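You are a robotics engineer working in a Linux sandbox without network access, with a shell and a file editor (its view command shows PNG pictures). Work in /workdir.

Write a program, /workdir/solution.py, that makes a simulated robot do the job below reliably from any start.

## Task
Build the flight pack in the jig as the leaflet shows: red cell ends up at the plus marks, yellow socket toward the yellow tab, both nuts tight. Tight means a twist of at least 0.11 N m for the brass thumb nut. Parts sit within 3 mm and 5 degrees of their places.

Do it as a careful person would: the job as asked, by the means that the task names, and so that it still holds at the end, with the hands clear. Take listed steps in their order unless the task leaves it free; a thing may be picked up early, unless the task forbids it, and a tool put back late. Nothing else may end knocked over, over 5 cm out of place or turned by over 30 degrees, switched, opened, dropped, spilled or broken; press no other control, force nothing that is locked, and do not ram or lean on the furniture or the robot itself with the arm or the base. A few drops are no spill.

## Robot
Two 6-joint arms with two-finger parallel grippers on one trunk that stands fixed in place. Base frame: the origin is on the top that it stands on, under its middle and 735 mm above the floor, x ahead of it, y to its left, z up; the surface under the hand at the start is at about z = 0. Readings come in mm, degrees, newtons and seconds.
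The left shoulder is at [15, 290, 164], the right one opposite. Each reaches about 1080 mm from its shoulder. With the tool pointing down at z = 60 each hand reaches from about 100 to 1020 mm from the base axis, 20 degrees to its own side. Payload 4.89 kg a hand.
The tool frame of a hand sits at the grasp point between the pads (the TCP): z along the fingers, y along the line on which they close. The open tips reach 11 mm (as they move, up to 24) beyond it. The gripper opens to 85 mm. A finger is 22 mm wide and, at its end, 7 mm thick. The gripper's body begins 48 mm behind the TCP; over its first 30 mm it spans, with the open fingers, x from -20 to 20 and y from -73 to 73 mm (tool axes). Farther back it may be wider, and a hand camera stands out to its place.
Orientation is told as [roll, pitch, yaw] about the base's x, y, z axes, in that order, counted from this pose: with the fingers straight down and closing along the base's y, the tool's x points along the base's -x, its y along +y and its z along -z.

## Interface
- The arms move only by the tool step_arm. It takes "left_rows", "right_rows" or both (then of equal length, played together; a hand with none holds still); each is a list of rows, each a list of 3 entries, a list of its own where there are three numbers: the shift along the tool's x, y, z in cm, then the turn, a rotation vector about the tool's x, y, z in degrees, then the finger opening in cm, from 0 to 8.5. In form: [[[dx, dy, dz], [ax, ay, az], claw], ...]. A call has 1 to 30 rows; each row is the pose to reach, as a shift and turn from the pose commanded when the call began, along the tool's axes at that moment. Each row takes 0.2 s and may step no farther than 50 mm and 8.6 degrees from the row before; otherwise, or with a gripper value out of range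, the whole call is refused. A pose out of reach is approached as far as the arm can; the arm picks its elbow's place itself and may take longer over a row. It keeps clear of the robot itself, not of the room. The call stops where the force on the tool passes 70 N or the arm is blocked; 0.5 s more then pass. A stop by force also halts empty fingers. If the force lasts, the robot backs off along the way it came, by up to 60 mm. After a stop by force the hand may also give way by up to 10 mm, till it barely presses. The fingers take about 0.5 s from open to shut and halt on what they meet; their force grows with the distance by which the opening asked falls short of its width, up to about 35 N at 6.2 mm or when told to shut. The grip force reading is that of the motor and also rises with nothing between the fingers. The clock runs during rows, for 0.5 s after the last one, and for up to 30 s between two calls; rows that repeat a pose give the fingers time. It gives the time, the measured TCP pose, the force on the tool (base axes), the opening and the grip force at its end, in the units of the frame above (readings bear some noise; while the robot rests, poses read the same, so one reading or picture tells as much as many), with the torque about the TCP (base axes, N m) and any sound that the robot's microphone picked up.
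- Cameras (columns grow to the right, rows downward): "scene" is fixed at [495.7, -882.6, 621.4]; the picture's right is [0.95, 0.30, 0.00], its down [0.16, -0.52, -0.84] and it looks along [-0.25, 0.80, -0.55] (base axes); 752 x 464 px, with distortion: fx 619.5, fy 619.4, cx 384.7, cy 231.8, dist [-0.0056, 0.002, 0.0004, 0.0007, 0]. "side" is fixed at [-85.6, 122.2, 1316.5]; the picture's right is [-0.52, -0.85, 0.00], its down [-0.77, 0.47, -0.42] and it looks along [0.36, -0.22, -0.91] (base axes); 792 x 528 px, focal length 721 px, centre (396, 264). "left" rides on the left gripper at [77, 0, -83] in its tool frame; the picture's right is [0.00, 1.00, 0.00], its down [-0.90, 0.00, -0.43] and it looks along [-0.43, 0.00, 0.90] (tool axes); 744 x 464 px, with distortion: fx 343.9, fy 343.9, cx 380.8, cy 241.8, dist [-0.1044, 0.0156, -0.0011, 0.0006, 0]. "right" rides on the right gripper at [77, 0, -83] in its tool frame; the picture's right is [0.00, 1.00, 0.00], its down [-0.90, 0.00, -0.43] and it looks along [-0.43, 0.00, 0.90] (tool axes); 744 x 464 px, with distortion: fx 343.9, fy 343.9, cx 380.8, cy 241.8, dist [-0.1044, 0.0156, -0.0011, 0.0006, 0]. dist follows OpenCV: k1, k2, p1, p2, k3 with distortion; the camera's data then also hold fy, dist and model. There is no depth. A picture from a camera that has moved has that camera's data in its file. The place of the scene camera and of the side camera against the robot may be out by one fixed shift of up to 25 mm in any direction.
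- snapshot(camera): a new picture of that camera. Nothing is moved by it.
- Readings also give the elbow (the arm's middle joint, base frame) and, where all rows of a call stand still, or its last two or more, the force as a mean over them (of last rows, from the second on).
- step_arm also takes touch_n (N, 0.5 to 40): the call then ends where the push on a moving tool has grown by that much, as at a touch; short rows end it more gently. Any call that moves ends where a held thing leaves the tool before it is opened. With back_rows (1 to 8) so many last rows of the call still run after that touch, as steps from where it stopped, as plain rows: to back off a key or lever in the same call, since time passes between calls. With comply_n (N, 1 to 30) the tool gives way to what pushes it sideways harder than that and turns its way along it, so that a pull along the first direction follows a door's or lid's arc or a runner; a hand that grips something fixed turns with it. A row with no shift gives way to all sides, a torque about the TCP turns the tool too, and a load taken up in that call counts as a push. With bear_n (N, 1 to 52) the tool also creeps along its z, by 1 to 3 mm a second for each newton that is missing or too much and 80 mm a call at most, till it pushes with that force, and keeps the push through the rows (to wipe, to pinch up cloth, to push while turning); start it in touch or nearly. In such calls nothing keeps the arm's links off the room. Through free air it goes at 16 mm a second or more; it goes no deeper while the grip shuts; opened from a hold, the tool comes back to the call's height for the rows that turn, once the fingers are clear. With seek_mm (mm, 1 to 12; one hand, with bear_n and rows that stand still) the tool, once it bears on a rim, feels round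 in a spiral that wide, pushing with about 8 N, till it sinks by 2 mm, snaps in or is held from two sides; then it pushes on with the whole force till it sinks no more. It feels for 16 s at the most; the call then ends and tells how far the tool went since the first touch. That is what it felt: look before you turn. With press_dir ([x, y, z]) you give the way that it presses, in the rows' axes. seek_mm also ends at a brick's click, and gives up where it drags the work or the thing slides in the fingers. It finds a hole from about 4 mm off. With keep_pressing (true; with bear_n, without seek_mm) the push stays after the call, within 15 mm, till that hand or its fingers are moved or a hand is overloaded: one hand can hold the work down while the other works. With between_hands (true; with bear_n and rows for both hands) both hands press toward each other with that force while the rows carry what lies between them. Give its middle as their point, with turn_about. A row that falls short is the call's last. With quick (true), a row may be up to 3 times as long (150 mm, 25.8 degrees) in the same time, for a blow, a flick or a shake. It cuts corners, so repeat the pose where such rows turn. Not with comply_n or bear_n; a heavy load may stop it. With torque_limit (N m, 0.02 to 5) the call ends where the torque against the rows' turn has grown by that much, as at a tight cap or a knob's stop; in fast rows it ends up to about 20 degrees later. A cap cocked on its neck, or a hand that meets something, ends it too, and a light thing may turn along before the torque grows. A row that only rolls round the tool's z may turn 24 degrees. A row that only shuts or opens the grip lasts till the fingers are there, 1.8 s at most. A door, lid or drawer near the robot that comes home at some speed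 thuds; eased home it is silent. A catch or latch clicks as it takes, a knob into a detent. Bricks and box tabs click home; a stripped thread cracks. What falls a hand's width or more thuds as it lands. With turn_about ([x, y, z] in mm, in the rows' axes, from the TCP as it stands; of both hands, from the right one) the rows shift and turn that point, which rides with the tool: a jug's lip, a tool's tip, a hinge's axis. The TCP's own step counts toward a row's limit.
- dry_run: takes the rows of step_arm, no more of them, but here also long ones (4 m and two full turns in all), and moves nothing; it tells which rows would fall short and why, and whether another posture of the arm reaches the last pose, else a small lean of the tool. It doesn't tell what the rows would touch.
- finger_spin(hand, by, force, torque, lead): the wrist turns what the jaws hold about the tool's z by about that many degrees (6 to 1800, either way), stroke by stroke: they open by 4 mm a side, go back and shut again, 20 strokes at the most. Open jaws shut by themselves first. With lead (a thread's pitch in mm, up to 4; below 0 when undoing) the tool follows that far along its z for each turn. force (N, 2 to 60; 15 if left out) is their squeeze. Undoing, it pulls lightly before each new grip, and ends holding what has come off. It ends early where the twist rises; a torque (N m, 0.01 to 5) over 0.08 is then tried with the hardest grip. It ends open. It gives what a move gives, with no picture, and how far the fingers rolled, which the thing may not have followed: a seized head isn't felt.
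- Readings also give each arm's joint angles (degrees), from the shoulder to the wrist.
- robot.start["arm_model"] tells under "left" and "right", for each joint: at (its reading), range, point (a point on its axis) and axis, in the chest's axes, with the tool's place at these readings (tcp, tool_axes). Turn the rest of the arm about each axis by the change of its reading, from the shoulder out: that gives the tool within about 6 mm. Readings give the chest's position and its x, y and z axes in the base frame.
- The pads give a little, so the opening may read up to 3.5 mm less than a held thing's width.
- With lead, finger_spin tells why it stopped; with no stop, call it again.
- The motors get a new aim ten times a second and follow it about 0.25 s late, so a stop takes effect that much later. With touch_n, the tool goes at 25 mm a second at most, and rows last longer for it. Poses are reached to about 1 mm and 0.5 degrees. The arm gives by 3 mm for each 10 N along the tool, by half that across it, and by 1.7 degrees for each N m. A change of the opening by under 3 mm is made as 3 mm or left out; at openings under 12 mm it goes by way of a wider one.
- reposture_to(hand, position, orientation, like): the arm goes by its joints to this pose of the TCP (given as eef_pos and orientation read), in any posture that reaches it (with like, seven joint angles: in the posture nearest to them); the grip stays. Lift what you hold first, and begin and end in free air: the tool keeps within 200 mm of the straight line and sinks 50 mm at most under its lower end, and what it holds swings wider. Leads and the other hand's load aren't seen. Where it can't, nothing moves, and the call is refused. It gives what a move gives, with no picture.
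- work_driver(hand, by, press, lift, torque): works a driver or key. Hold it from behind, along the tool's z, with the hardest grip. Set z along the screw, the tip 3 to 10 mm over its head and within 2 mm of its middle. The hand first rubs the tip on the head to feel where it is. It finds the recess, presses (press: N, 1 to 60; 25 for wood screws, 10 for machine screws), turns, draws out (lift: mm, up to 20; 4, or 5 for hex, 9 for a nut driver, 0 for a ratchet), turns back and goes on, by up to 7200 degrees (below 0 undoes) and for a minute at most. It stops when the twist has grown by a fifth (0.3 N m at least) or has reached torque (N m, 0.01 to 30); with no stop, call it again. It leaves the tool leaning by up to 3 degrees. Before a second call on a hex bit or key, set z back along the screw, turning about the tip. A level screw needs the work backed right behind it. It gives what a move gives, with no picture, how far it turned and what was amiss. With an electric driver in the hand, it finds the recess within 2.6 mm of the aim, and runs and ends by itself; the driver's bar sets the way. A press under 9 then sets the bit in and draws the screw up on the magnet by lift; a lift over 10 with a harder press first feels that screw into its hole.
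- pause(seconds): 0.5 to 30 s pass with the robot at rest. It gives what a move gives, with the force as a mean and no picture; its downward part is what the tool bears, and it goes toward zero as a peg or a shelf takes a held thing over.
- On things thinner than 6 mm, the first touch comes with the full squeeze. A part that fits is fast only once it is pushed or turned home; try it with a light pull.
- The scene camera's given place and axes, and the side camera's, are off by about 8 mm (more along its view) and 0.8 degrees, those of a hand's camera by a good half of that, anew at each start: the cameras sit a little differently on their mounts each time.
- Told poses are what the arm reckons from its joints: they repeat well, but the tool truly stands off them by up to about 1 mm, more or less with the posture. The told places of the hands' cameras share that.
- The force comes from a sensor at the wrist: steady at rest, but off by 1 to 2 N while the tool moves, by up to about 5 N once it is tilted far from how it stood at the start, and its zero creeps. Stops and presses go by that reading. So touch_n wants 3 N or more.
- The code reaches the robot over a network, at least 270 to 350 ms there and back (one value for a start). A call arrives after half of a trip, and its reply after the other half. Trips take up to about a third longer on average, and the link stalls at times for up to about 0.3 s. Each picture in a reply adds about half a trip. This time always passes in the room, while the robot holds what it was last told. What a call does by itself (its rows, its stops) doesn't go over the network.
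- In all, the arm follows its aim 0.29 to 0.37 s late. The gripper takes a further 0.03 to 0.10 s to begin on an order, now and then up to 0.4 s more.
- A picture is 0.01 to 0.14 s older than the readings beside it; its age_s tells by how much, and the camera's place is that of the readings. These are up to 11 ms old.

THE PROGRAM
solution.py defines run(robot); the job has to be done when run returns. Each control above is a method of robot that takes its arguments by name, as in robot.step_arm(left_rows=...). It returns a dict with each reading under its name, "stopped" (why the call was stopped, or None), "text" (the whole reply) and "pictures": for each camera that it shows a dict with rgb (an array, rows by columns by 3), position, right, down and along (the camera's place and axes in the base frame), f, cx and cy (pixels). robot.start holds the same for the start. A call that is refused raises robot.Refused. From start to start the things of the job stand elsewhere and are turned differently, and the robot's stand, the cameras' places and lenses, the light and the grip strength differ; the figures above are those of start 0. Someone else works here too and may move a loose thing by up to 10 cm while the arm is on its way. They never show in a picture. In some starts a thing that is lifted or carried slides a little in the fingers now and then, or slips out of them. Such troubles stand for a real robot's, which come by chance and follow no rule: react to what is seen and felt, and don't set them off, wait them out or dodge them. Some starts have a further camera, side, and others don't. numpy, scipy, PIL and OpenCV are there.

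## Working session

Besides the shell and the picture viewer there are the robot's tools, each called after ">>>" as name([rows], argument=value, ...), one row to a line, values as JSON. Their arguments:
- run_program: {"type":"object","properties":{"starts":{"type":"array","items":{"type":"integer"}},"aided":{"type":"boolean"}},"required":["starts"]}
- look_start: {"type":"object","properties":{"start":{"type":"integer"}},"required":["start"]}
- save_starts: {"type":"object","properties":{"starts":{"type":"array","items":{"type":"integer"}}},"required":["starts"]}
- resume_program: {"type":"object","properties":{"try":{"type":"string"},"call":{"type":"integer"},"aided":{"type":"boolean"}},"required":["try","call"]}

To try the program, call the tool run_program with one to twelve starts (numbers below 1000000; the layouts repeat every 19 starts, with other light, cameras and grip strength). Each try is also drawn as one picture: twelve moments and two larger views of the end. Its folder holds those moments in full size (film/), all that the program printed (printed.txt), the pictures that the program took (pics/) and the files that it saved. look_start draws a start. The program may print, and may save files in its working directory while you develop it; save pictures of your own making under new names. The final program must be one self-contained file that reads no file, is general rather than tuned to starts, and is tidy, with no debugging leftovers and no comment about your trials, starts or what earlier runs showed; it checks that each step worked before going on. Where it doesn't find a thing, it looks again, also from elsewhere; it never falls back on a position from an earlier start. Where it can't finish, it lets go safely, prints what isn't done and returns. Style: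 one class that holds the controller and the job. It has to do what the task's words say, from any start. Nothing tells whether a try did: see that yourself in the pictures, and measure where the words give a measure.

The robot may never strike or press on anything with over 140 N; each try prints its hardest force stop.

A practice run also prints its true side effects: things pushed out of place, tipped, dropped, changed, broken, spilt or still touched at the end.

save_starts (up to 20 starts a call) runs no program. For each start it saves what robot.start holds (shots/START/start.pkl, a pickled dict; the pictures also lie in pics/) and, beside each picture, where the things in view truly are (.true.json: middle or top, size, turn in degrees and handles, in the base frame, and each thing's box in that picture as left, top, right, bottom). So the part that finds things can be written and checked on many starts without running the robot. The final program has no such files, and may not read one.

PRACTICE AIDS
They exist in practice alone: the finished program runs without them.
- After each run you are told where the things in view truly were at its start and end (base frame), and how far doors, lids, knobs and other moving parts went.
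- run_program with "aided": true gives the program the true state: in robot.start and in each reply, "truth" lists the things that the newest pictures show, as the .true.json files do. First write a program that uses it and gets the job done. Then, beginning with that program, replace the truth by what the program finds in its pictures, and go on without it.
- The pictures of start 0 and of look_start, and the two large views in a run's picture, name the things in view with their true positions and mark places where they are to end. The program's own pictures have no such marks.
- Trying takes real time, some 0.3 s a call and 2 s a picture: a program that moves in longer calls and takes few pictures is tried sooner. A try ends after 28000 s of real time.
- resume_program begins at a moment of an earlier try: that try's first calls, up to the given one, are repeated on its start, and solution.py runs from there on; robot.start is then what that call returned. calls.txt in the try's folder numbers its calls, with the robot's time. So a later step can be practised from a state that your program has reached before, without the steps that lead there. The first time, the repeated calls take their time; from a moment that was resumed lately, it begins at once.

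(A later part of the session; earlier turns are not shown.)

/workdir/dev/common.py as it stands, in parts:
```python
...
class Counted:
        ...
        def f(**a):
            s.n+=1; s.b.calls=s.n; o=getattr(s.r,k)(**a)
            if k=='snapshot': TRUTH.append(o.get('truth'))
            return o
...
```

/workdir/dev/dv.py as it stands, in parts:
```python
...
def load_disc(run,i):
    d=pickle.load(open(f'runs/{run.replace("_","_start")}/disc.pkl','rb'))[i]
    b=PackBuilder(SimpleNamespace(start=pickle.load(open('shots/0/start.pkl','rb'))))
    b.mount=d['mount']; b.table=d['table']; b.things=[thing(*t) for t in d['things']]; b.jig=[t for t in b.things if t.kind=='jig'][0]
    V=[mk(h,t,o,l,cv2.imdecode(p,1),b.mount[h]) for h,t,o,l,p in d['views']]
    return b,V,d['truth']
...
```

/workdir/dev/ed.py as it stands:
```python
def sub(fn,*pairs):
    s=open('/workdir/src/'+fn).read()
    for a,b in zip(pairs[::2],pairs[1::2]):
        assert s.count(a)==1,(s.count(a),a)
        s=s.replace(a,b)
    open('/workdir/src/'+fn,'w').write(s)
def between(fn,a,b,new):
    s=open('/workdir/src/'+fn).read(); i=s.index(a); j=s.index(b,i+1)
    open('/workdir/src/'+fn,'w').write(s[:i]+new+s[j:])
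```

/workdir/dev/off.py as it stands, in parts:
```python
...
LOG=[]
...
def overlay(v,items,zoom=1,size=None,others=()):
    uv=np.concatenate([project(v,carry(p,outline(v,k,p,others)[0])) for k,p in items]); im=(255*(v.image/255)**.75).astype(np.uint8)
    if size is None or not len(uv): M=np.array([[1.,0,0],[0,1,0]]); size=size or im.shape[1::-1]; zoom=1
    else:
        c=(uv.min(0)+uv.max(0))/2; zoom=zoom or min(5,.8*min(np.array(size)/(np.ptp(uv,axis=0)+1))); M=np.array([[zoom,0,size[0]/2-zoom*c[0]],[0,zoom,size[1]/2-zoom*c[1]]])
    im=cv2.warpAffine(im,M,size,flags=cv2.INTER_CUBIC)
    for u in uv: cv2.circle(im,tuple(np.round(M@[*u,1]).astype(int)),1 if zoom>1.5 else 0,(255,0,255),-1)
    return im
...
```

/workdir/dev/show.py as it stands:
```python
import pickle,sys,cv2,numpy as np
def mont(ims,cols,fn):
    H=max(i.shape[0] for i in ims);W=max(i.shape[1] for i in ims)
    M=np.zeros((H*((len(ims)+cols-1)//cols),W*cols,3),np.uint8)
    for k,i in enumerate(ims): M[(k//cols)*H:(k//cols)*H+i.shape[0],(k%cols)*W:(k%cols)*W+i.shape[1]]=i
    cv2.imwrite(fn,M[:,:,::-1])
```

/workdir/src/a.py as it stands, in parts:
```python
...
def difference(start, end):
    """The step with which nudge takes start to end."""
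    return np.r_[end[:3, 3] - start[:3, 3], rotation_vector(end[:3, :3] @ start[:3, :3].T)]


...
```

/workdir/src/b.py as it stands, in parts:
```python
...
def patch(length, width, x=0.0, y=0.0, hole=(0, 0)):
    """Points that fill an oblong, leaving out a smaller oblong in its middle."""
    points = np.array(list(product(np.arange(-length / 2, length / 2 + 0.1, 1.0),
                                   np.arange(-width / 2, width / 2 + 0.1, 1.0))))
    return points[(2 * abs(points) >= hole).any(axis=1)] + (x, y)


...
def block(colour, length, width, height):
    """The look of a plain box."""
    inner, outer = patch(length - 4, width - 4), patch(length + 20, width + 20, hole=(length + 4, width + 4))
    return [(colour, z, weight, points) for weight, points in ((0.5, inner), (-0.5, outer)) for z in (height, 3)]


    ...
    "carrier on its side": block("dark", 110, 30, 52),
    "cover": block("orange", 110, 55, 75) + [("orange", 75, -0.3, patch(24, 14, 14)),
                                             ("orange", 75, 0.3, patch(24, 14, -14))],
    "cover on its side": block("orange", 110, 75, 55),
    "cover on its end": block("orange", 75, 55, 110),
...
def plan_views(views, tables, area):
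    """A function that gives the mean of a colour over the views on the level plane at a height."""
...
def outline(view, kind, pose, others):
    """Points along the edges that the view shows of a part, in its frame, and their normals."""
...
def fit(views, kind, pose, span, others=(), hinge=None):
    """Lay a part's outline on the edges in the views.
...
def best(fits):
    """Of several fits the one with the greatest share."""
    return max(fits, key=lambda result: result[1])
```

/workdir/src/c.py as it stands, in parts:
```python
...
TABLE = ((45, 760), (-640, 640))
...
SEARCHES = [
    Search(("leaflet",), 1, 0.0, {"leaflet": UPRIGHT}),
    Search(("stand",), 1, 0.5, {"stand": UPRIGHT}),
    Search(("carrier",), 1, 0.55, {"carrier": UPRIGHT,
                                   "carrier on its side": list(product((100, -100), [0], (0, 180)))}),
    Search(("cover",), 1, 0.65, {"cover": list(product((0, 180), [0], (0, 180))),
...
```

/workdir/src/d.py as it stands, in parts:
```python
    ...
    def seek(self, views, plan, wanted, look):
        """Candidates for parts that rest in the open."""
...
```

```bash
cd /workdir && cat src/d.py dev/common.py dev/tail.py dev/chaos.py dev/t6.py
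```

```text
    def vacant(self, places, things):
        """Which of the places on the table none of these things stands on."""
        free = np.ones(places.shape[:-1], bool)
        for one in things:
            corners = carry(one.pose, np.concatenate([piece.corners for piece in SHAPES[one.kind]]))
            edges = ConvexHull(corners[:, :2]).equations
            free &= (places @ edges[:, :2].T + edges[:, 2]).max(axis=-1) > 4
        return free

    def floor_at(self, pose):
        """The height of what a part at this place stands on."""
        for kind, top in (("stand", STAND_TOP), ("jig", JIG_TOP)):
            if not self.vacant(pose[None, :2, 3], [one for one in self.things if one.kind == kind])[0]:
                return top
        return 0.0

    def polarity(self, views, pose):
        """The kind of a standing cell, by whether the views show its upper end red."""
        red = []
        for view in views:
            pixels = project(view, carry(pose, level(circle(15), CELL_LENGTH - 1)))
            values = sample(view.image, pixels)[sample(view.free, pixels) == 1]
            red.extend(colour_maps(values, self.table[view.hand])["red"])
        self.note('red', float(sum(red) / max(len(red), 1)), len(red))
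        return "plus" if sum(red) > 0.3 * len(red) else "minus"

    def identify(self, views, wanted, look, place, span):
        """The thing that a look found within span of this place, and the share of its outline that shows."""
        if look == "leaflet":
            return thing(look, fit(views, look, place, (8, 15, 0, 0, 0, 5), self.things)[0]), 1.0
        kind, fits = self.polarity(views, place) if look == "upright" else wanted.kinds[0], []
        for turn in wanted.looks[look]:
            found = thing(kind, place @ resting(kind, *turn))
            for scale in (1, 0.5, 0.25):
                found.pose, share = fit(views, kind, found.pose, np.multiply(span, scale), self.things,
                                        frame(*middle(found)))
            fits.append((found, share))
        found, share = best(fits)
        if kind in ROUND:
            straighten(found)
        if kind in CELLS and tilt_of(found.pose) < 45:
            found.kind = self.polarity(views, found.pose)
        self.note('identify', look, found.kind, middle(found), yaw_of(found.pose), tilt_of(found.pose), share, np.array([s for _, s in fits]))
        return found, share

    def lacking(self, kind):
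        """Whether fewer things like this are known than there are."""
        wanted = next(entry for entry in SEARCHES if kind in entry.kinds)
        return sum(one.kind in wanted.kinds for one in self.things) < wanted.total

    def seek(self, views, plan, wanted, look):
        """Candidates for parts that rest in the open."""
        under = "stand" if wanted.kinds == CELLS else None
        free = self.vacant(plan.places, [one for one in self.things if one.kind != under])
        places = search(plan, look, YAWS.get(look, range(0, 360, 6)), free)[:2 * wanted.total + 1]
        self.note('score', look, [round(float(score), 2) for score, _ in places])
        return [self.identify(views, wanted, look, at_height(place, self.floor_at(place)), (10, 10, 0, 0, 0, 12))
                for _, place in places]

    def hunt(self, views, wanted, look):
        """Candidates for a part that has fallen on or against something, near where the last was handled."""
        green = [one for one in self.things if wanted.kinds == CELLS and one.kind in (*CELLS, "board")]
        plan = plan_views([without(view, green) for view in views], self.table,
                          [(at - 210, at + 210) for at in middle(self.last_part)[:2]])
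        return [self.identify(views, wanted, look, place, (8, 8, 10, 12, 12, 10))
                for place in rummage(plan, look, self.points(self.things))[:4]]

    def admit(self, candidates, least):
        """Note the clearest of the candidates, as long as they are lacking and have room."""
        for found, share in sorted(candidates, key=lambda entry: -entry[1]):
            hollow = ("stand", "carrier") if found.kind in CELLS else ("stand",)
            solids = [one for one in self.things if one.kind not in hollow and found.kind != "cover"]
            if share > least and self.lacking(found.kind) and all(overlap(found, one) < 0.15 for one in solids):
                found.fitted = found.kind not in HOLDS
                self.things.append(found)

    def discover(self, views):
        """Find all that is not yet part of the pack. Tells whether nothing is lacking."""
        self.things = [one for one in self.things if one.fitted]
        plan = plan_views(views, self.table, TABLE)
        for wanted in SEARCHES:
            kind, candidates = wanted.kinds[0], []
            for fallen, look in product((False, True) if kind in HOLDS else (False,), wanted.looks):
                if self.lacking(kind):
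                    candidates += self.hunt(views, wanted, look) if fallen else self.seek(views, plan, wanted, look)
                    self.admit(candidates, wanted.sure)
            self.admit(candidates, 0.5)
        self.note('discovered', views)
        return not any(self.lacking(wanted.kinds[0]) for wanted in SEARCHES)

    def look_round(self, offset):
        return [view for hand in SIDE for view in self.sweep(hand, offset)]

    def take_stock(self, views, offsets):
        """Find the parts in these views, and look from further places while one is lacking."""
        for offset in offsets:
            if self.discover(views):
                return
            views = views + self.look_round(offset)
        self.discover(views)

    def survey(self):
        """Find the jig, calibrate both cameras on it and find the parts."""
        for hand in SIDE:
            self.rise(hand, max(0, 350 - self.aim[hand][2, 3]))
        views = []
        for offset in SWEEP_OFFSETS:
            views += self.look_round(offset)
            self.jig = self.find_jig(views)
            if self.jig:
                break
        else:
            raise RuntimeError("the jig is not in sight")
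        views = [view for hand in ("right", "left")
                 for view in self.calibrate(hand, [view for view in views if view.hand == hand])]
        self.things.append(self.jig)
        self.last_part, self.last_hand = self.jig, "left"
        self.take_stock(views, SWEEP_OFFSETS[1:])


import pickle, traceback
np.set_printoptions(precision=2,suppress=True,linewidth=200)
SHOTS=[]; LOG=[]; DISC=[]
def _pack(v): return (v.hand,v.tool,v.opening,v.lens,cv2.imencode('.png',v.image.round().astype(np.uint8))[1])
def _note(s,*a):
    if a[0]=='played':
        t=[l for l in s.state['text'].split('\n') if not l.startswith(('left','right','chest','time'))]
        if not t: return
        a=('reply',a[1],' | '.join(t)[:300],s.tool(a[1])[:3,3],s.state[a[1]+'_opening'])
    if a[0]=='discovered':
        DISC.append(dict(views=[_pack(v) for v in a[1]],mount=dict(s.mount),table=s.table,things=[(t.kind,t.pose,t.fitted) for t in s.things],truth=TRUTH[-len(a[1]):]))
        a=('discovered',len(DISC)-1,' '.join(f"{t.kind}({t.pose[0,3]:.0f},{t.pose[1,3]:.0f},{yaw_of(t.pose):.0f}{'' if abs(t.pose[2,3])<6 else ',z%.0f'%t.pose[2,3]}{'' if stands(t) else ',tilt%.0f'%tilt_of(t.pose)})" for t in s.things if not t.fitted))
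    if a[0]=='mishap': a=('MISHAP',traceback.format_exc().strip().split('\n')[-1],[l.split()[-1] for l in traceback.format_exc().split('\n') if l.startswith('  File')])
    LOG.append(' '.join(map(str,[getattr(s,'calls',0),f"{s.state['time']:.0f}s",*[round(float(x),2) if isinstance(x,float) else x for x in a]])))
def _show(s,tag,v,kind,pose,share,d):
    _note(s,tag,kind,'#%d'%len(SHOTS),float(share),d)
    SHOTS.append(dict(tag=tag,kind=kind,pose=pose,share=share,view=_pack(v),mount=s.mount[v.hand],things=[(t.kind,t.pose,t.fitted) for t in s.things],truth=TRUTH[-1] if TRUTH else None))
PackBuilder.note=_note; PackBuilder.show=_show
TRUTH=[]
class Counted:
    def __init__(s,r): s.r=r; s.start=r.start; s.Refused=r.Refused; s.n=0
    def __getattr__(s,k):
        def f(**a):
            s.n+=1; s.b.calls=s.n; o=getattr(s.r,k)(**a)
            if k=='snapshot': TRUTH.append(o.get('truth'))
            return o
        return f
def _save():
    pickle.dump(SHOTS,open('shots.pkl','wb')); pickle.dump(DISC,open('disc.pkl','wb')); open('log.txt','w').write('\n'.join(LOG)+'\n')
def run(robot):
    r=Counted(robot); b=r.b=PackBuilder(r)
    try: b.build()
    except Exception: traceback.print_exc()
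    _save()
SEED=1
CHANCE={'carrier':.8,'plus':.4,'minus':.4,'board':.9,'cover':.9,'nut':.7}
class Chaos(PackBuilder):
    """Lets parts fall on purpose, to practise the recovery."""
    when=None; drops=0
    def persist(s,step):
        s.drops=0; super().persist(step)
    def insert(s,plan,step):
        s.when=None
        if s.drops<1 and s.rng.random()<CHANCE[step.kind]: s.when=int(s.rng.choice([0,1,1,1,1,2,2]))
        return super().insert(plan,step)
    def play(s,hand,poses,**o):
        part=s.load[hand]
        if part and s.when is not None:
            s.when-=1
            if s.when<0:
                s.when=None; s.drops+=1
                poses=poses[:s.rng.integers(max(1,len(poses)//3),len(poses))+1]
                rows=s.rows(hand,poses)
                for r in rows[hand+'_rows'][-2:]: r[2]=min(8.5,(part.width+14)/10)
                s.state=s.robot.step_arm(**rows); s.resume(hand); s.note('DROP',part.kind,s.tool(hand)[:3,3])
                poses=[s.aim[hand]]*3; o={}
        return super().play(hand,poses,**o)
def run(robot):
    r=Counted(robot); b=r.b=Chaos(r); b.rng=np.random.default_rng([SEED,int(abs(robot.start['left_eef_pos'][1])*10)])
    try: b.build()
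    except Exception: traceback.print_exc()
    _save()
exec(open('dev/dv.py').read())
def trial(tag,b,V,T):
    t=time.process_time(); LOG.clear(); ok=b.discover(V)
    print(tag,len(V),ok,f'{time.process_time()-t:.0f}s',compare([x for x in b.things if not x.fitted],T),'|',' '.join(f'{k[0]}{s*100:.0f}'+(f'/{tl:.0f}' if tl>3 else '') for k,s,tl in IDS),flush=True); IDS.clear()
IDS=[]
def _n(s,*a):
    if a[0]=='identify':
        IDS.append((a[1],a[6],a[5]))
        if VERB: print('    ',*[round(float(x),2) if isinstance(x,float) else x for x in a[1:]])
PackBuilder.note=_n
VERB='-v' in sys.argv
for a in sys.argv[1:]:
    if a=='-v': continue
    r,i,*spot=a.split(':'); b,V,T=load_disc(r,int(i)); b.last_part=thing('nut',frame(*map(float,spot))) if spot else b.jig
    b.things=[t for t in b.things if t.kind not in('stand','leaflet') or int(i)]
    for t in b.things: t.fitted|=t.kind in('stand','leaflet')
    trial(a,b,V,[x for t in T if t for x in t])
```

```bash
cd /workdir && cat src/e.py
```

```text
    # ---------------------------------------------------------------------------------- planning

    def others(self, part):
        """All that stands about, but for this part and what the hands hold."""
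        return [one for one in self.things if not any(one is it for it in (part, *self.load.values()))]

    def seat(self, step):
        """The pose in which a step's part is to end."""
        for one in self.things:
            if one.fitted and one.kind == "carrier":
                return one.pose @ frame(*step.place)
        return self.jig.pose @ frame(z=JIG_TOP) @ frame(*step.place)

    def grip_for(self, part, yaw, lean):
        """The tool's pose in the part's frame when it holds the part."""
        width, x, tips = HOLDS[part.kind]
        past_stud = 38 * np.sign(lean) if part.kind == "carrier" and abs(lean) > 15 else 0
        pads = frame(x, yaw=yaw) @ frame(past_stud, pitch=lean)
        grip = pads @ frame(z=finger_reach(width) - PAD_DEPTH) @ DOWN
        return frame(z=tips - underside(grip, gripper_boxes(width)[:1])) @ grip

    def strain(self, hand, pose):
        """How awkward it is for the arm to stand like this; infinite where it may not."""
        heading, radius, z, pitch, roll, twist = self.posture(hand, pose)
        forearm = z - WRIST_BACK * pose[2, 2] + WRIST_LENGTH * np.sin(np.radians(pitch))
        ahead = np.sqrt(radius ** 2 - WRIST_ASIDE ** 2) - WRIST_LENGTH * np.cos(np.radians(pitch))
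        reach = np.hypot(ahead, forearm + TRAVEL_HEIGHT - SHOULDER_HEIGHT)
        studs = [carry(one.pose, level(STUDS, 0)) for one in self.things if one.kind == "carrier"]
        if abs(twist) > TWIST_LIMIT or radius < 200 or reach > LONGEST_REACH or forearm < 175 \
                or not all(self.shoulder_is_clear(hand, heading, points, 15) for points in studs):
            return np.inf
        return (abs(twist) + pitch ** 2 + roll ** 2) / 60 + radius / 100 + max(0, 250 - radius) / 4

    def room(self, pose, opening, points):
        """How near the hand comes to the points and, less strictly, to the table."""
        boxes = gripper_boxes(opening)
        return min(clearance(pose, boxes, points), 2 * underside(pose, boxes))

    def obstacles(self, part, place):
        points = self.points(self.others(part))
        return points[norm(points[:, :2] - place[:2, 3], axis=1) < 300]

    def suits(self, hand, part, pose, width):
        """Whether the hand has room to stand at this pose while it holds the part."""
        return self.strain(hand, pose) < np.inf and self.room(pose, width + 3, self.obstacles(part, pose)) > 0.5

    def ways_to_place(self, part, goal):
        """For each hand and lean, the cost of each turn of the grip with the part at the goal."""
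        width, points, ways = HOLDS[part.kind][0], self.obstacles(part, goal), {}
        leans = [lean for lean in ((0,) if part.kind == "nut" else LEANS)
                 if clearance(self.grip_for(part, 0, lean), gripper_boxes(width + 8), skin(part.kind)) > 2]
        for lean, yaw in product(leans, range(0, 360, 15 if part.kind in ROUND else 180)):
            pose = goal @ self.grip_for(part, yaw, lean)
            strains = {hand: self.strain(hand, pose) for hand in SIDE}
            room = self.room(pose, width + 5, points) if min(strains.values()) < np.inf else 0
            for hand, strain in strains.items():
                if room > 1 and strain < np.inf:
                    ways.setdefault((hand, lean), {})[yaw] = 30 / min(room, 6) + strain
        return ways

    def ways_to_take(self, part, grip, width, points, costs):
        """The plans for a grip, with each hand in costs, opened as wide as there is room."""
        costs = {hand: cost + self.strain(hand, part.pose @ grip) for hand, cost in costs.items()}
        for spare in (16, 8) if min(costs.values()) < np.inf else ():
            opening = min(width + spare, 85)
            room = min(self.room(part.pose @ grip, opening, points), (opening - width) / 2)
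            for hand, cost in costs.items():
                if room > 1.5 and cost < np.inf:
                    yield SimpleNamespace(cost=cost + 40 / room, hand=hand, part=part, grip=grip, width=width,
                                          opening=opening)

    def ways_to_fit(self, part, goal):
        """The plans by which one grip takes a standing part from where it is to the goal."""
        points, turns = self.obstacles(part, part.pose), range(0, 360, 15 if part.kind in ROUND else 180)
        for ((hand, lean), costs), yaw in product(self.ways_to_place(part, goal).items(), turns):
            last_yaw = min(costs, key=costs.get) if part.kind in ROUND else yaw
            for plan in self.ways_to_take(part, self.grip_for(part, yaw, lean), HOLDS[part.kind][0], points,
                                          {hand: costs.get(last_yaw, np.inf)}):
                plan.turn = frame(yaw=last_yaw - yaw)
                yield plan

    def rest_for(self, kind, grip, width):
        """The cost and the pose of the best way to leave a part on the table out of this grip."""
        ways = [(np.inf, frame())]
        for rank, rest in rests(kind):
            tilt = 180 - tilt_of(rest @ grip)
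            if tilt < 62 and underside(rest @ grip, gripper_boxes(width + 10)) > 1:
                ways.append((150 * rank + tilt ** 2 / 60, rest))
        return min(ways, key=lambda way: way[0])

    def ways_to_clear(self, part):
        """The plans by which a part, however it lies, can be taken to be set down elsewhere."""
        points, spins = self.obstacles(part, part.pose), range(0, 180, 30 if part.kind in ROUND else 180)
        for (width, pinch), spin, lean in product(PINCHES[part.kind], spins, range(0, 360, 15)):
            pads = frame(yaw=spin) @ pinch @ frame(pitch=lean)
            if tilt_of(part.pose @ pads) > 50 or abs((part.pose @ pads)[2, 1]) > 0.55:
                continue
            for depth, twist in product((8, 3, -2), (0, 180)):
                grip = pads @ frame(z=finger_reach(width) - depth, yaw=twist) @ DOWN
                cost = self.rest_for(part.kind, grip, width)[0] + 2 * (8 - depth) + 40 * abs((part.pose @ grip)[2, 1])
                if cost < np.inf and clearance(grip, gripper_boxes(width + 8), skin(part.kind)) > 2:
                    yield from self.ways_to_take(part, grip, width, points, dict.fromkeys(SIDE, cost))

    def choose(self, plans, ends_well):
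        """The roomiest and plainest of the plans that an arm can carry out."""
        tried = []
        for plan in sorted(plans, key=lambda plan: plan.cost):
            choice = (plan.hand, id(plan.part), round(tilt_of(plan.grip)))
            if tried.count(choice) < 6:
                tried.append(choice)
                self.take_over(plan.hand)
                if self.in_reach(plan.hand, plan.part.pose @ plan.grip) and ends_well(plan):
                    self.note('plan', plan.part.kind, plan.hand, plan.part.pose[:3, 3], 'tilt', round(180 - tilt_of(plan.part.pose @ plan.grip)), 'lean', round(180 - tilt_of(plan.grip)), 'at', plan.grip[:3, 3], 'open', plan.opening, 'cost', float(plan.cost), len(tried))
                    return plan
        return None

    def plan_step(self, step, parts):
        goal = frame(z=step.rest) @ self.seat(step)
        return self.choose([plan for part in parts for plan in self.ways_to_fit(part, goal)],
                           lambda plan: self.in_reach(plan.hand, goal @ plan.turn @ plan.grip))

    def spare_places(self, part):
        """A few free places on the table where the part could stand, the nearest first."""
        places = np.array(list(product(range(200, 481, 20), range(-280, 281, 20))), float)
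        size = norm(skin(part.kind)[:, :2], axis=1).max()
        gap = cKDTree(self.points(self.others(part))[:, :2]).query(places)[0] - size
        merit = np.minimum(gap, 60) - 0.1 * norm(places - part.pose[:2, 3], axis=1)
        cramped = np.min([norm(places - base, axis=1) for base in self.base.values()], axis=0) < 270
        merit[(gap < 20) | cramped | ~self.vacant(places, self.others(part))] = -np.inf
        for _ in range(5):
            if merit.max() > -np.inf:
                place = places[merit.argmax()]
                merit[norm(places - place, axis=1) < 70] = -np.inf
                yield frame(*place)

    def spare_pose(self, hand, part, grip, width):
        """A pose in a free place in which the hand can leave the part out of this grip, if there is one.

        A part that is left lying is best stood up again if its top points away from the arm.
        """
        rest = self.rest_for(part.kind, grip, width)[1]
        for place in self.spare_places(part):
            away = (place[:2, 3] - self.base[hand]) / norm(place[:2, 3] - self.base[hand])
            poses = [place @ frame(yaw=yaw) @ rest for yaw in range(0, 360, 20)]
            poses = [pose for pose in poses if self.suits(hand, part, pose @ grip, width + 8)]
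            poses.sort(key=lambda pose: self.strain(hand, pose @ grip) - 40 * min(0.3, pose[:2, 2] @ away))
            for pose in poses[:3]:
                if self.in_reach(hand, pose @ grip):
                    return pose
        return None

    # --------------------------------------------------------------------------- taking and leaving

    def sight(self, hand, part, span):
        """Look at a part where it stands and correct its pose; it may be out by span."""
        view = self.view(hand)
        up, turn = 0 if part.kind in ROUND else 1.2, 0 if part.kind in ROUND and stands(part) else span / 2
        pose, share = fit([view], part.kind, part.pose, (span, span, up, 0, 0, turn), self.others(part))
        self.show('sight', view, part.kind, pose, share, difference(part.pose, pose))
        if share < 0.4 or not self.is_right_way_up(view, part.kind, pose):
            raise RuntimeError(f"the {name(part.kind)} is not where it was seen")
        part.pose = pose

    def is_right_way_up(self, view, kind, pose):
        return kind not in CELLS or tilt_of(pose) > 45 or self.polarity([view], pose) == kind

    def pick(self, plan):
        """Come down to the part, looking at it on the way, and take it."""
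        hand, part = self.last_hand, self.last_part = plan.hand, plan.part
        across = (part.pose @ plan.grip)[:3, 1]
        back = (0, 0, 1) - across * across[2]
        self.opening[hand] = plan.opening
        self.travel(hand, self.lifted(hand, frame(*30 * back) @ part.pose @ plan.grip))
        self.sight(hand, part, 8)
        for height, span in ((30, 3), (0, 2)):
            if self.feel(hand, frame(*height * back) @ part.pose @ plan.grip) > 2:
                raise RuntimeError(f"something is in the way to the {name(part.kind)}")
            self.sight(hand, part, span)
        part.home, part.width, part.grip = part.pose, plan.width, inv(self.tool(hand)) @ part.pose
        part.grip[1, 3] = inv(plan.grip)[1, 3]
        self.set_fingers(hand, 0)
        self.note('closed', self.state[hand + '_opening'], self.state[hand + '_finger_force'], self.state[hand + '_ft_force'])
        if not self.is_between_fingers(hand, part.width):
            self.set_fingers(hand, plan.opening)
            raise RuntimeError(f"the {name(part.kind)} is not between the fingers")
        self.load[hand] = part
        self.shift(hand, frame(z=12) @ self.aim[hand])

    def ease(self, hand):
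        """Stop pushing down, so that the hand stays where it is when the fingers open."""
        self.play(hand, [at_height(self.aim[hand], self.tool(hand)[2, 3])])

    def let_go(self, hand, spare):
        self.load[hand] = None
        self.set_fingers(hand, min(self.state[hand + "_opening"] + spare, 85))
        self.rise(hand, 45)

    def set_aside(self, hand):
        """Set the held part down in a free place, or else where it came from."""
        part = self.load[hand]
        pose = self.spare_pose(hand, part, inv(part.grip), part.width)
        pose = part.home if pose is None else pose
        self.note('aside', pose[:3, 3], tilt_of(pose), 'tool tilt', 180 - tilt_of(pose @ inv(part.grip)))
        self.travel(hand, self.lifted(hand, pose @ inv(part.grip)))
        self.load[hand], part.pose = None, pose
        self.feel(hand, frame(z=-2.5) @ pose @ inv(part.grip), 5)
        self.ease(hand)
        self.let_go(hand, 10)

    def clear(self, parts):
        """Move the first of these parts that can be taken to a free place. Tells whether one could."""
        for part in parts:
            plan = self.choose(self.ways_to_clear(part), lambda plan: self.spare_pose(
                plan.hand, plan.part, plan.grip, plan.width) is not None)
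            if plan:
                self.pick(plan)
                self.set_aside(plan.hand)
                if part.kind not in ROUND and tilt_of(part.home) > 45:
                    self.recover()
                return True
        return False

    def candidates(self, kind):
        """The loose parts that can serve as this kind; a cell may have to be turned over for it."""
        spare = [part for part in self.loose() if part.kind in CELLS and {kind, part.kind} == set(CELLS)]
        for part in sorted(spare, key=stands):
            if tilt_of(part.pose) > 60 or not any(one.kind == kind for one in self.loose()):
                relabel(part)
        return [part for part in self.loose() if part.kind == kind]

    def fetch(self, step):
        """Take a part for the step, in a grip that suits its seat; first clear what hinders that."""
        for _ in range(6):
            parts = self.candidates(step.kind)
            if self.clear([part for part in self.loose() if not self.vacant(middle(part)[None, :2], [self.jig])[0]]):
                continue
            if not parts:
                raise RuntimeError(f"no {name(step.kind)} is in sight")
            plan = self.plan_step(step, [part for part in parts if stands(part)])
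            if plan:
                self.pick(plan)
                return plan
            nearest = sorted(self.loose(), key=lambda part: norm(middle(part) - middle(parts[0])))
            if not self.clear(sorted(parts, key=stands) + nearest[1:4]):
                break
        raise RuntimeError(f"no hand has room to take the {name(step.kind)} to its seat")

    # ------------------------------------------------------------------------------------ fitting

    def see_pack(self, view):
        """Correct where the jig and the carrier are, as this view shows them."""
        for part in self.things:
            if part.fitted and part.kind in ("jig", "carrier"):
                start, span = (part.pose, 2.0) if part is self.jig else (self.jig.pose @ frame(z=JIG_TOP), 0.7)
                others = self.others(part) + [self.load[view.hand]]
                pose, share = fit([view], part.kind, start, (span, span, 0, 0, 0, 0.5), others)
                self.show('pack', view, part.kind, pose, share, difference(start, pose))
                part.pose = pose if share > 0.5 else start

    def see_load(self, hand):
        """Where the held part is. It may have sagged or swung between the pads, or shifted anyhow."""
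        view, part = self.view(hand), self.load[hand]
        hinge = frame(*carry(view.tool, (0, 0, finger_reach(view.opening) - PAD_DEPTH)),
                      yaw=np.degrees(np.arctan2(-view.tool[0, 1], view.tool[1, 1])))
        swing = 0.5 if part.kind == "nut" else 6
        sagged, shifted = (fit([view], part.kind, view.tool @ part.grip, span, self.others(part), hinge)
                           for span in ((0.2, 0.7, 10, 0.3, swing, 0.3), (8, 0.7, 10, 0.5, 10, 0.5)))
        pose, share = sagged if sagged[1] > shifted[1] - 0.12 else shifted
        self.show('held', view, part.kind, pose, share, difference(inv(hinge) @ view.tool @ part.grip, inv(hinge) @ pose))
        self.note('shares', float(sagged[1]), float(shifted[1]))
        if share < 0.4:
            raise RuntimeError(f"the {name(part.kind)} does not sit in the fingers as it did")
        part.pose = pose
        return inv(view.tool) @ pose

    def insert(self, plan, step):
        """Lower the held part onto its seat and push it home; aim anew if it catches.

        A nut that meets no thread is upside down. It is set aside, and the answer is False.
        """
        hand, part = plan.hand, plan.part

        def goal(z, aside=(0, 0)):
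            return frame(*aside, z) @ self.seat(step) @ plan.turn @ inv(part.grip)

        self.travel(hand, self.lifted(hand, goal(step.entry + 15)))
        for aside in ((0, 0), (0, 0), (1, 0), (-1, 0), (0, 1), (0, -1)):
            part.grip = self.see_load(hand)
            if not self.suits(hand, part, goal(step.rest), part.width):
                raise RuntimeError(f"the {name(part.kind)} has shifted too far in the fingers")
            self.feel(hand, goal(step.entry + 10))
            self.see_pack(self.view(hand))
            droop = (self.tool(hand) - self.aim[hand])[:2, :3] @ part.grip[:3, 3]
            self.feel(hand, goal(step.entry + 3, aside - droop))
            short = self.feel(hand, goal(step.rest - 3, aside - droop), 12)
            if part.kind == "nut" and short < 1.5:
                part.grip = part.grip @ relabel(part)
                self.set_aside(hand)
                return False
            self.ease(hand)
            self.see_load(hand)
            self.note('off', difference(self.seat(step) @ plan.turn, part.pose))
            if (part.pose - self.seat(step))[2, 3] < step.rest + 2.5:
                return True
            self.rise(hand, 15)
        raise RuntimeError(f"the {name(part.kind)} does not go in")

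    def twist_held(self, hand):
        """Turn the nut on in small steps. Gives the greatest twist that it bears at rest."""
        posture = self.posture(hand, self.aim[hand])
        self.shift(hand, self.posed(hand, np.r_[posture[:5], np.clip(posture[5], -70, 150)]))
        zero, greatest = self.state[hand + "_ft_torque"][2], 0.0
        opening = self.state[hand + "_opening"]
        self.set_fingers(hand, 0)
        for _ in range(32):
            self.play(hand, [self.aim[hand] @ frame(yaw=2.5)] * 2)
            greatest = max(greatest, self.state[hand + "_ft_torque"][2] - zero)
            if greatest >= NUT_TWIST:
                break
        self.note('twist', float(greatest), _, self.state[hand + '_opening'], self.state[hand + '_finger_force'])
        self.set_fingers(hand, opening)
        return greatest

    def tighten(self, hand, step):
        """Spin the nut down its stud till it holds the twist."""
        self.load[hand] = None
        lowest = self.seat(step)[2, 3] + HOLDS["nut"][2] + finger_reach(HOLDS["nut"][0])
        for _ in range(8):
            self.state = self.robot.finger_spin(hand=hand, by=900, torque=NUT_TWIST, lead=THREAD_PITCH)
            stopped, self.opening[hand] = self.state["stopped"], self.state[hand + "_opening"]
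            self.resume(hand)
            self.note('spin', self.state['fingers rolled'], stopped, self.tool(hand)[:3, 3], self.state[hand + '_ft_force'])
            if self.aim[hand][2, 3] < lowest:
                self.shift(hand, at_height(self.aim[hand], lowest + 1))
            if stopped and self.twist_held(hand) >= LEAST_TWIST:
                return
        raise RuntimeError("the nut does not get tight")

    def height_over_seat(self, hand, step, part):
        """How far above its seat a look shows the step's part; infinite if it does not show."""
        view, seat = self.view(hand), self.seat(step)
        pose, share = best(fit([view], step.kind, frame(z=z) @ seat, (2, 2, 5, 1, 1, 1), self.others(part))
                           for z in {0, step.rest})
        self.show('check', view, step.kind, pose, share, difference(seat, pose))
        shows = share > 0.55 and tilt_of(pose) < 3 and self.is_right_way_up(view, step.kind, pose)
        return (pose - seat)[2, 3] if shows else np.inf

    def confirm(self, plan, step):
        """Make sure that the part is home; press a cell down that has not slid home by itself."""
        hand = plan.hand
        for turn in (0, 50, -100):
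            posture = self.posture(hand, self.aim[hand])
            posture[5] -= turn * np.sign(posture[5])
            if turn:
                self.travel(hand, self.posed(hand, posture))
            if self.height_over_seat(hand, step, plan.part) < 2.8:
                plan.part.pose, plan.part.fitted = self.seat(step), True
                return
            if step.kind == "minus":
                goal = frame(z=step.rest - 3) @ self.seat(step) @ plan.turn @ plan.grip
                self.opening[hand] = 0
                self.travel(hand, self.lifted(hand, goal))
                self.feel(hand, goal, 8)
                self.opening[hand] = plan.opening
                self.rise(hand)
        raise RuntimeError(f"the {name(step.kind)} does not show in its seat")

    def find_at_seat(self, step):
        """Look whether a part that is nowhere else is at its seat. Gives a plan if so."""
        part = thing(step.kind, frame(z=step.rest) @ self.seat(step))
        self.things = [one for one in self.things if one.fitted or one.kind != step.kind or not stands(one)
                       or norm((one.pose - part.pose)[:2, 3]) > 4 or (one.pose - part.pose)[2, 3] > 4]
        plan = self.plan_step(step, [part]) if self.lacking(step.kind) else None
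        if not plan:
            return None
        self.opening[plan.hand], plan.turn = plan.opening, frame()
        self.travel(plan.hand, self.lifted(plan.hand, frame(z=45) @ part.pose @ plan.grip))
        if self.height_over_seat(plan.hand, step, part) > step.rest + 4:
            return None
        self.things.append(part)
        if step.kind == "nut":
            self.feel(plan.hand, part.pose @ plan.grip)
        return plan

    # ------------------------------------------------------------------------------------ the job

    def assemble(self, step):
        """Carry out one step of the leaflet."""
        plan = self.find_at_seat(step)
        for _ in range(3):
            if plan is None:
                plan = self.fetch(step)
                plan = plan if self.insert(plan, step) else None
        if plan is None:
            raise RuntimeError("the nut finds no thread either way up")
        if step.kind == "nut":
            self.tighten(plan.hand, step)
        self.let_go(plan.hand, 5 if step.kind in ROUND else 10)
        self.confirm(plan, step)

    def free_hands(self):
        """Set aside what a hand still holds, and lift both hands clear."""
        for hand in SIDE:
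            if self.load[hand]:
                self.set_aside(hand)
            self.rise(hand, max(0, LOOKOUT_HEIGHT - self.aim[hand][2, 3]))
            self.opening[hand] = 85.0

    def recover(self, attempt=1):
        """Free the hands and find the parts anew, looking closely where one was last handled."""
        self.free_hands()
        offsets = np.roll(SWEEP_OFFSETS, 1 - attempt)
        views = self.look_about(self.last_hand, middle(self.last_part), LOOKOUT_HEIGHT)
        self.take_stock(views + self.look_round(offsets[0]), offsets[1:3])

    def persist(self, step):
        """Carry out a step; after a mishap, recover and try again."""
        for attempt in range(7):
            try:
                if attempt:
                    self.recover(attempt)
                return self.assemble(step)
            except (RuntimeError, self.robot.Refused) as mishap:
                print(f"While fitting the {name(step.kind)}: {mishap}.")
                self.note('mishap')
        raise RuntimeError(f"the {name(step.kind)} could not be fitted")

    def withdraw(self):
        """Leave both hands open, empty and clear of the work."""
        try:
            self.free_hands()
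            for hand in SIDE:
                self.park(hand)
        except (RuntimeError, self.robot.Refused) as mishap:
            print(f"The hands could not be drawn back all the way: {mishap}.")

    def build(self):
        left = list(STEPS)
        try:
            self.survey()
            while left:
                self.note('==', left[0].kind)
                self.persist(left[0])
                left.pop(0)
            print("The pack is built and both nuts are tight.")
        except (RuntimeError, self.robot.Refused) as mishap:
            print(f"Stopped because {mishap}. Not fitted: {', '.join(name(step.kind) for step in left)}.")
        self.withdraw()


def run(robot):
    PackBuilder(robot).build()
```

```bash
cd /workdir && cat dev/dv.py dev/mk.sh dev/lg.sh; ls runs | tail -30; python3 - <<'E'
exec(open('dev/ed.py').read())
sub('b.py','''    "cover": block("orange", 110, 55, 75) + [("orange", 75, -0.3, patch(24, 14, 14)),
                                             ("orange", 75, 0.3, patch(24, 14, -14))],
''','''    "cover": [("orange", z, weight, points) for z in (75, 3) for weight, points in (
        (0.5, patch(106, 52, hole=(64, 22) if z == 75 else (86, 32))), (-0.5, patch(130, 76, hole=(114, 60))))]
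    + [("dark", 75, 0.3, patch(24, 14, 14)), ("dark", 75, -0.3, patch(24, 14, -14))],
''')
E
sh dev/mk.sh; time python3 dev/t6.py -v 022_0:2 022_4:5 2>&1 | cut -c1-220
```

```text
exec(open('dev/off.py').read())
def load_disc(run,i):
    d=pickle.load(open(f'runs/{run.replace("_","_start")}/disc.pkl','rb'))[i]
    b=PackBuilder(SimpleNamespace(start=pickle.load(open('shots/0/start.pkl','rb'))))
    b.mount=d['mount']; b.table=d['table']; b.things=[thing(*t) for t in d['things']]; b.jig=[t for t in b.things if t.kind=='jig'][0]
    V=[mk(h,t,o,l,cv2.imdecode(p,1),b.mount[h]) for h,t,o,l,p in d['views']]
    return b,V,d['truth']
if __name__=='__main__' and sys.argv[0].endswith('dv.py'):
    b,V,T=load_disc(sys.argv[1],int(sys.argv[2]))
    ims=[cv2.resize(overlay(v,[(t.kind,t.pose) for t in b.things if t.kind!='trunk']),None,fx=.8,fy=.8,interpolation=cv2.INTER_AREA) for v in V[-9:]]
    mont(ims,3,'v/a.png')
cd /workdir; cat src/?.py dev/common.py dev/${1:-tail}.py > solution.py; python3 -c "import ast;ast.parse(open('solution.py').read())"; wc -l solution.py; date
# usage: lg.sh 015_1 [pattern to keep]
grep -vE " (score|identify|red) " runs/$(echo $1|sed s/_/_start/)/log.txt | sed 's/the force on the tool changed by as much as was asked.*tool got/TOUCH/; s/stopped in row \([0-9]*\) ([a-z]* hand)/row \1/' | grep -E "${2:-.}" | cut -c1-${3:-200}
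016_start7
016_start8
017_start11
017_start2
017_start4
017_start5
017_start7
018_start11
019_start10
019_start11
019_start3
019_start6
019_start8
019_start9
020_start11
020_start12
020_start13
020_start14
020_start15
020_start16
021_start11
021_start13
021_start14
021_start17
021_start18
022_start0
022_start2
022_start3
022_start4
023_start0
1539 solution.py
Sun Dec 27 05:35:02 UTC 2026
     carrier carrier [ 323.68 -271.22   17.13] -178.9 0.0 0.23 [0.23]
     carrier carrier [ 73.58 503.72  17.13] 103.66 0.0 0.12 [0.12]
     carrier carrier [ 85.51 408.48  17.13] 2.39 0.0 0.13 [0.13]
     carrier on its side carrier [ 320.31 -262.22   26.04] 176.83 100.0 0.45 [0.44 0.31 0.3  0.45]
     carrier on its side carrier [  62.8  -481.45   26.  ] -80.66 100.0 0.13 [0.07 0.13 0.13 0.08]
     carrier on its side carrier [  64.87 -506.34   26.04] -93.64 100.0 0.12 [0.11 0.12 0.11 0.12]
     carrier carrier [ 320.86 -265.61   31.78] 173.4 27.74 0.27 [0.27]
     carrier carrier [ 321.37 -263.58   25.97] 169.55 66.43 0.21 [0.21]
     carrier carrier [ 321.14 -264.06   38.  ] 175.93 7.61 0.31 [0.31]
     carrier carrier [ 320.04 -266.06   33.23] 177.28 122.83 0.47 [0.47]
     carrier on its side carrier [ 320.24 -268.02   27.07] 176.68 87.67 0.47 [0.35 0.41 0.47 0.34]
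     carrier on its side carrier [ 321.03 -253.72   35.76] -179.46 79.06 0.34 [0.19 0.27 0.34 0.19]
     carrier on its side carrier [ 321.09 -261.98   22.83] -3.23 66.08 0.34 [0.25 0.34 0.32 0.23]
     carrier on its side carrier [ 314.86 -260.34   26.04] 5.59 78.05 0.32 [0.22 0.32 0.29 0.19]
     cover cover [ 430.57 -347.53   37.66] -137.58 0.0 0.81 [0.81 0.74 0.56 0.56]
     cover cover [ 410.02 -366.41   37.66] 42.35 0.0 0.39 [0.39 0.34 0.24 0.24]
     board board [ 150.44 -166.74    2.05] 29.31 0.0 0.86 [0.86 0.35 0.35]
     upright plus [419.49 199.07  36.16] -152.0 0.0 0.92 [0.92]
     upright plus [344.78 160.26  41.16] -145.94 0.0 0.81 [0.81]
     upright plus [151.58 109.43  36.16] -31.65 0.0 0.94 [0.94]
     upright minus [350.43  83.55  37.97] 147.47 0.0 0.87 [0.87]
     upright minus [290.19 135.32  37.97] 10.53 0.0 0.82 [0.82]
     upright minus [290.12  83.7   37.97] 6.87 0.0 0.82 [0.82]
     nut nut [ 91.78 -57.81   9.12] 6.51 0.0 0.73 [0.73 0.37 0.44 0.48 0.43 0.43 0.57]
     nut nut [204.83 -83.39   9.12] 23.73 0.0 0.78 [0.78 0.45 0.44 0.43 0.47 0.45 0.44]
     nut nut [ 274.85 -258.05    8.36] -29.37 90.0 0.35 [0.31 0.25 0.26 0.27 0.29 0.31 0.35]
022_0:2 10 False 111s cove:1/-1 boar:0/0 plus:1 plus:1 minu:1 minu:1 minu:1 plus:1 nut:1 nut:1 | c23 c12 c13 c45/100 c13/100 c12/100 c27/28 c21/66 c31/8 c47/123 c47/88 c34/79 c34/66 c32/78 c81 c39 b86 u92 u81 u94 u87 u82
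     cover cover [ 396.94 -236.37   37.34] 143.51 180.0 0.79 [0.52 0.42 0.79 0.79]
     cover cover [ 435.21 -264.5    37.34] 143.75 180.0 0.27 [0.14 0.16 0.27 0.26]
     cover cover [ 398.33 -275.27   37.66] 53.41 0.0 0.27 [0.27 0.25 0.26 0.25]
     nut nut [ 246.96 -106.76    9.12] 34.41 0.0 0.86 [0.86 0.49 0.46 0.48 0.49 0.49 0.42]
     nut nut [214.66  37.45   9.12] -63.73 0.0 0.9 [0.9  0.51 0.48 0.53 0.55 0.47 0.52]
022_4:5 16 True 46s cove:1/-0 nut:1 nut:0 | c79/180 c27/180 c27 n86 n90
real	2m0.207s
user	2m37.307s
sys	0m1.113s
```

```bash
cd /workdir && cat dev/crop.py dev/off.py; python3 dev/crop.py 022_0:2:carrier 022_3:1:carrier
```

```text
# usage: crop.py run:disc:name ... ; crops round the true place in the discovery views
exec(open('dev/dv.py').read())
ims=[]
for a in sys.argv[1:]:
    r,i,nm=a.split(':'); b,V,T=load_disc(r,int(i)); X=[x for t in T if t for x in t if nm in x['name']]; c=np.array(X[-1]['centre']); print(a,{k:v for k,v in X[-1].items() if k!='box'})
    got=[]
    for v in V:
        u=project(v,[c])[0]
        if 40<u[0]<700 and 40<u[1]<420 and sample(v.free,u[None])[0]==1:
            z=min(4,norm(v.camera[:3,3]-c)/344*1.7); M=np.array([[z,0,150-z*u[0]],[0,z,140-z*u[1]]]); got.append(cv2.warpAffine((255*(v.image/255)**.75).astype(np.uint8),M,(300,280),flags=cv2.INTER_CUBIC))
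    got=[got[int(k)] for k in np.linspace(0,len(got)-1,5)]; ims+=got
mont(ims,5,'v/a.png')
import sys,pickle,time,glob;sys.path.insert(0,'dev')
exec(''.join(open(f).read() for f in sorted(glob.glob('src/?.py'))))
from show import mont
np.set_printoptions(precision=2,suppress=True,linewidth=160)
LOG=[]
PackBuilder.note=lambda s,*a: LOG.append(" ".join(str(round(float(x),2) if isinstance(x,float) else x) for x in a if not isinstance(x,list) or a[0]=="score"))
def mk(h,tool,opening,lens,im,mount):
    v=SimpleNamespace(hand=h,tool=tool,opening=opening,lens=lens,image=im.astype(np.float32)); set_mount(v,mount); return v
def builder(fn):
    d=pickle.load(open(fn,'rb')); b=PackBuilder(SimpleNamespace(start=pickle.load(open('shots/0/start.pkl','rb'))))
    b.mount=d['mount']; b.table=d['table']; b.jig=thing('jig',d['jig'],True); b.things.append(b.jig)
    return b,[mk(*v,b.mount[v[0]]) for v in d["views"]],d['truth']
def overlay(v,items,zoom=1,size=None,others=()):
    uv=np.concatenate([project(v,carry(p,outline(v,k,p,others)[0])) for k,p in items]); im=(255*(v.image/255)**.75).astype(np.uint8)
    if size is None or not len(uv): M=np.array([[1.,0,0],[0,1,0]]); size=size or im.shape[1::-1]; zoom=1
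    else:
        c=(uv.min(0)+uv.max(0))/2; zoom=zoom or min(5,.8*min(np.array(size)/(np.ptp(uv,axis=0)+1))); M=np.array([[zoom,0,size[0]/2-zoom*c[0]],[0,zoom,size[1]/2-zoom*c[1]]])
    im=cv2.warpAffine(im,M,size,flags=cv2.INTER_CUBIC)
    for u in uv: cv2.circle(im,tuple(np.round(M@[*u,1]).astype(int)),1 if zoom>1.5 else 0,(255,0,255),-1)
    return im
NAME={'carrier':'carrier','board':'board','cover':'cover','plus':'lithium','minus':'lithium','nut':'nut','leaflet':'leaflet','stand':'stand'}
MID={'carrier':(5.5,0,49),'board':(0,0,8),'cover':(0,0,38),'plus':(0,0,35),'minus':(0,0,35),'nut':(0,0,9),'leaflet':(96,0,133),'stand':(0,0,12)}
def compare(things,truth):
    o=[]
    for t in things:
        if t.kind not in NAME: continue
        c=carry(t.pose,MID[t.kind]); T=[x for x in truth if NAME[t.kind] in x['name']]
        if not T: o.append(t.kind+'?'); continue
        x=min(T,key=lambda x:norm(x['centre']-c)); e=norm(x['centre']-c); dy=(yaw_of(t.pose)-x['yaw']-(90 if t.kind=='leaflet' else 0)+180)%360-180
        if t.kind=='stand': dy=(dy+90)%180-90
        o.append(f"{t.kind[:4]}:{e:.0f}"+(f"/{dy:.0f}" if t.kind not in('plus','minus','nut') else '')+('!POL' if t.kind in CELLS and (x['tilt']==180)!=(t.kind=='minus') else ''))
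    return ' '.join(o)
022_0:2:carrier {'name': 'black cell carrier', 'centre': [314.0, -303.0, 21.0], 'size': [121.0, 55.0, 98.0], 'yaw': 177.0, 'tilt': 100, 'foot_top_z': [-14.0, 56.0]}
022_3:1:carrier {'name': 'black cell carrier', 'centre': [135.0, -227.0, 21.0], 'size': [121.0, 55.0, 98.0], 'yaw': -64.0, 'tilt': 100, 'foot_top_z': [-14.0, 56.0]}
```

View /workdir/v/a.png

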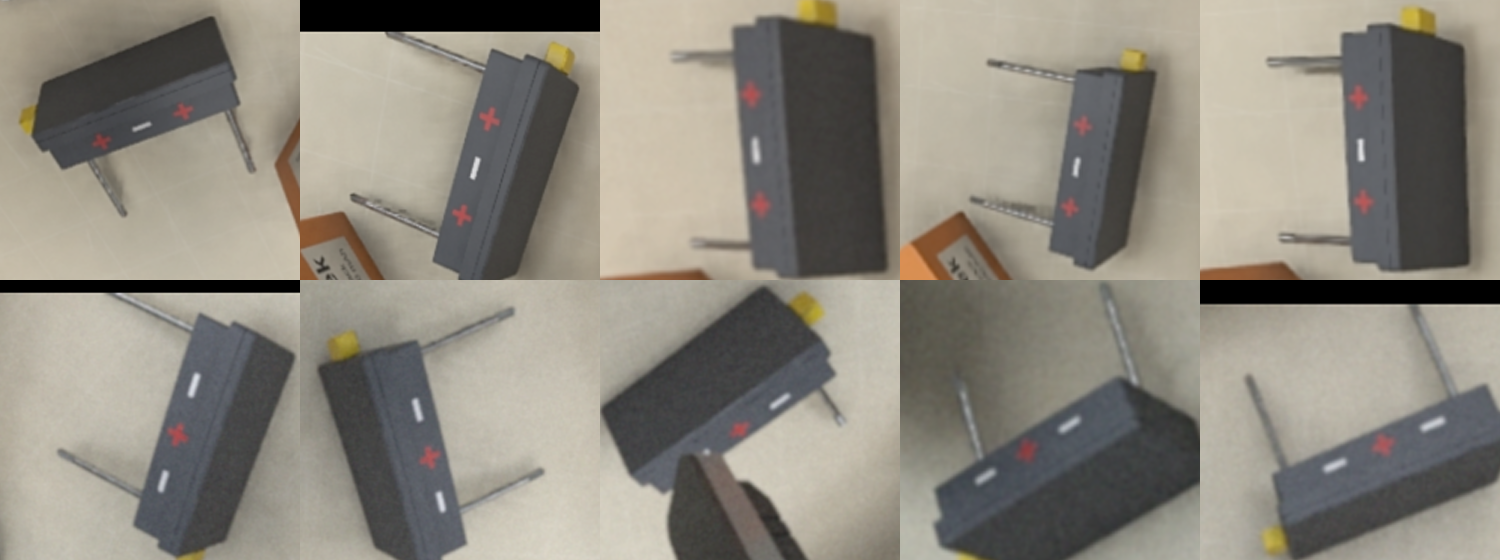

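```bash
cd /workdir && cat > dev/t7.py <<'E'
exec(open('dev/dv.py').read())
ims=[]
for a in sys.argv[1:]:
    r,i=a.split(':'); b,V,T=load_disc(r,int(i)); b.things=[t for t in b.things if t.fitted]
    plan=plan_views(V,b.table,TABLE); w=SEARCHES[2]
    c=b.seek(V,plan,w,'carrier on its side'); print(LOG[-4:]); f,s=best(c)
    p,s2=fit(V,'carrier',f.pose,(3,3,3,3,3,3),b.things); print(s,s2,difference(f.pose,p))
    vs=[v for v in V if len(outline(v,'carrier',f.pose,())[0])>100][:4]
    ims+=[overlay(v,[('carrier',f.pose)],0,(380,380)) for v in vs]
mont(ims,4,'v/a.png')
E
python3 dev/t7.py 022_0:2 022_3:1
```

```text
['score carrier on its side [0.51, 0.5, 0.49]', 'identify carrier on its side carrier [ 320.31 -262.22   26.04] 176.83 100.0 0.45 [0.44 0.31 0.3  0.45]', 'identify carrier on its side carrier [  62.8  -481.45   26.  ] -80.66 100.0 0.13 [0.07 0.13 0.13 0.08]', 'identify carrier on its side carrier [  64.87 -506.34   26.04] -93.64 100.0 0.12 [0.11 0.12 0.11 0.12]']
0.4490463215258856 0.4504896626768226 [-0.01 -0.01  0.1  -0.19 -0.13  0.01]
['identify carrier on its side carrier [  64.87 -506.34   26.04] -93.64 100.0 0.12 [0.11 0.12 0.11 0.12]', 'score carrier on its side [0.51, 0.44]', 'identify carrier on its side carrier [ 161.29 -209.57   26.  ] -64.34 100.0 0.65 [0.33 0.65 0.63 0.33]', 'identify carrier on its side carrier [  65.84 -370.86   26.04] 82.81 100.0 0.25 [0.21 0.2  0.25 0.2 ]']
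0.6504369538077404 0.6527431421446384 [-0.02  0.05  0.05 -0.27  0.1   0.  ]
```

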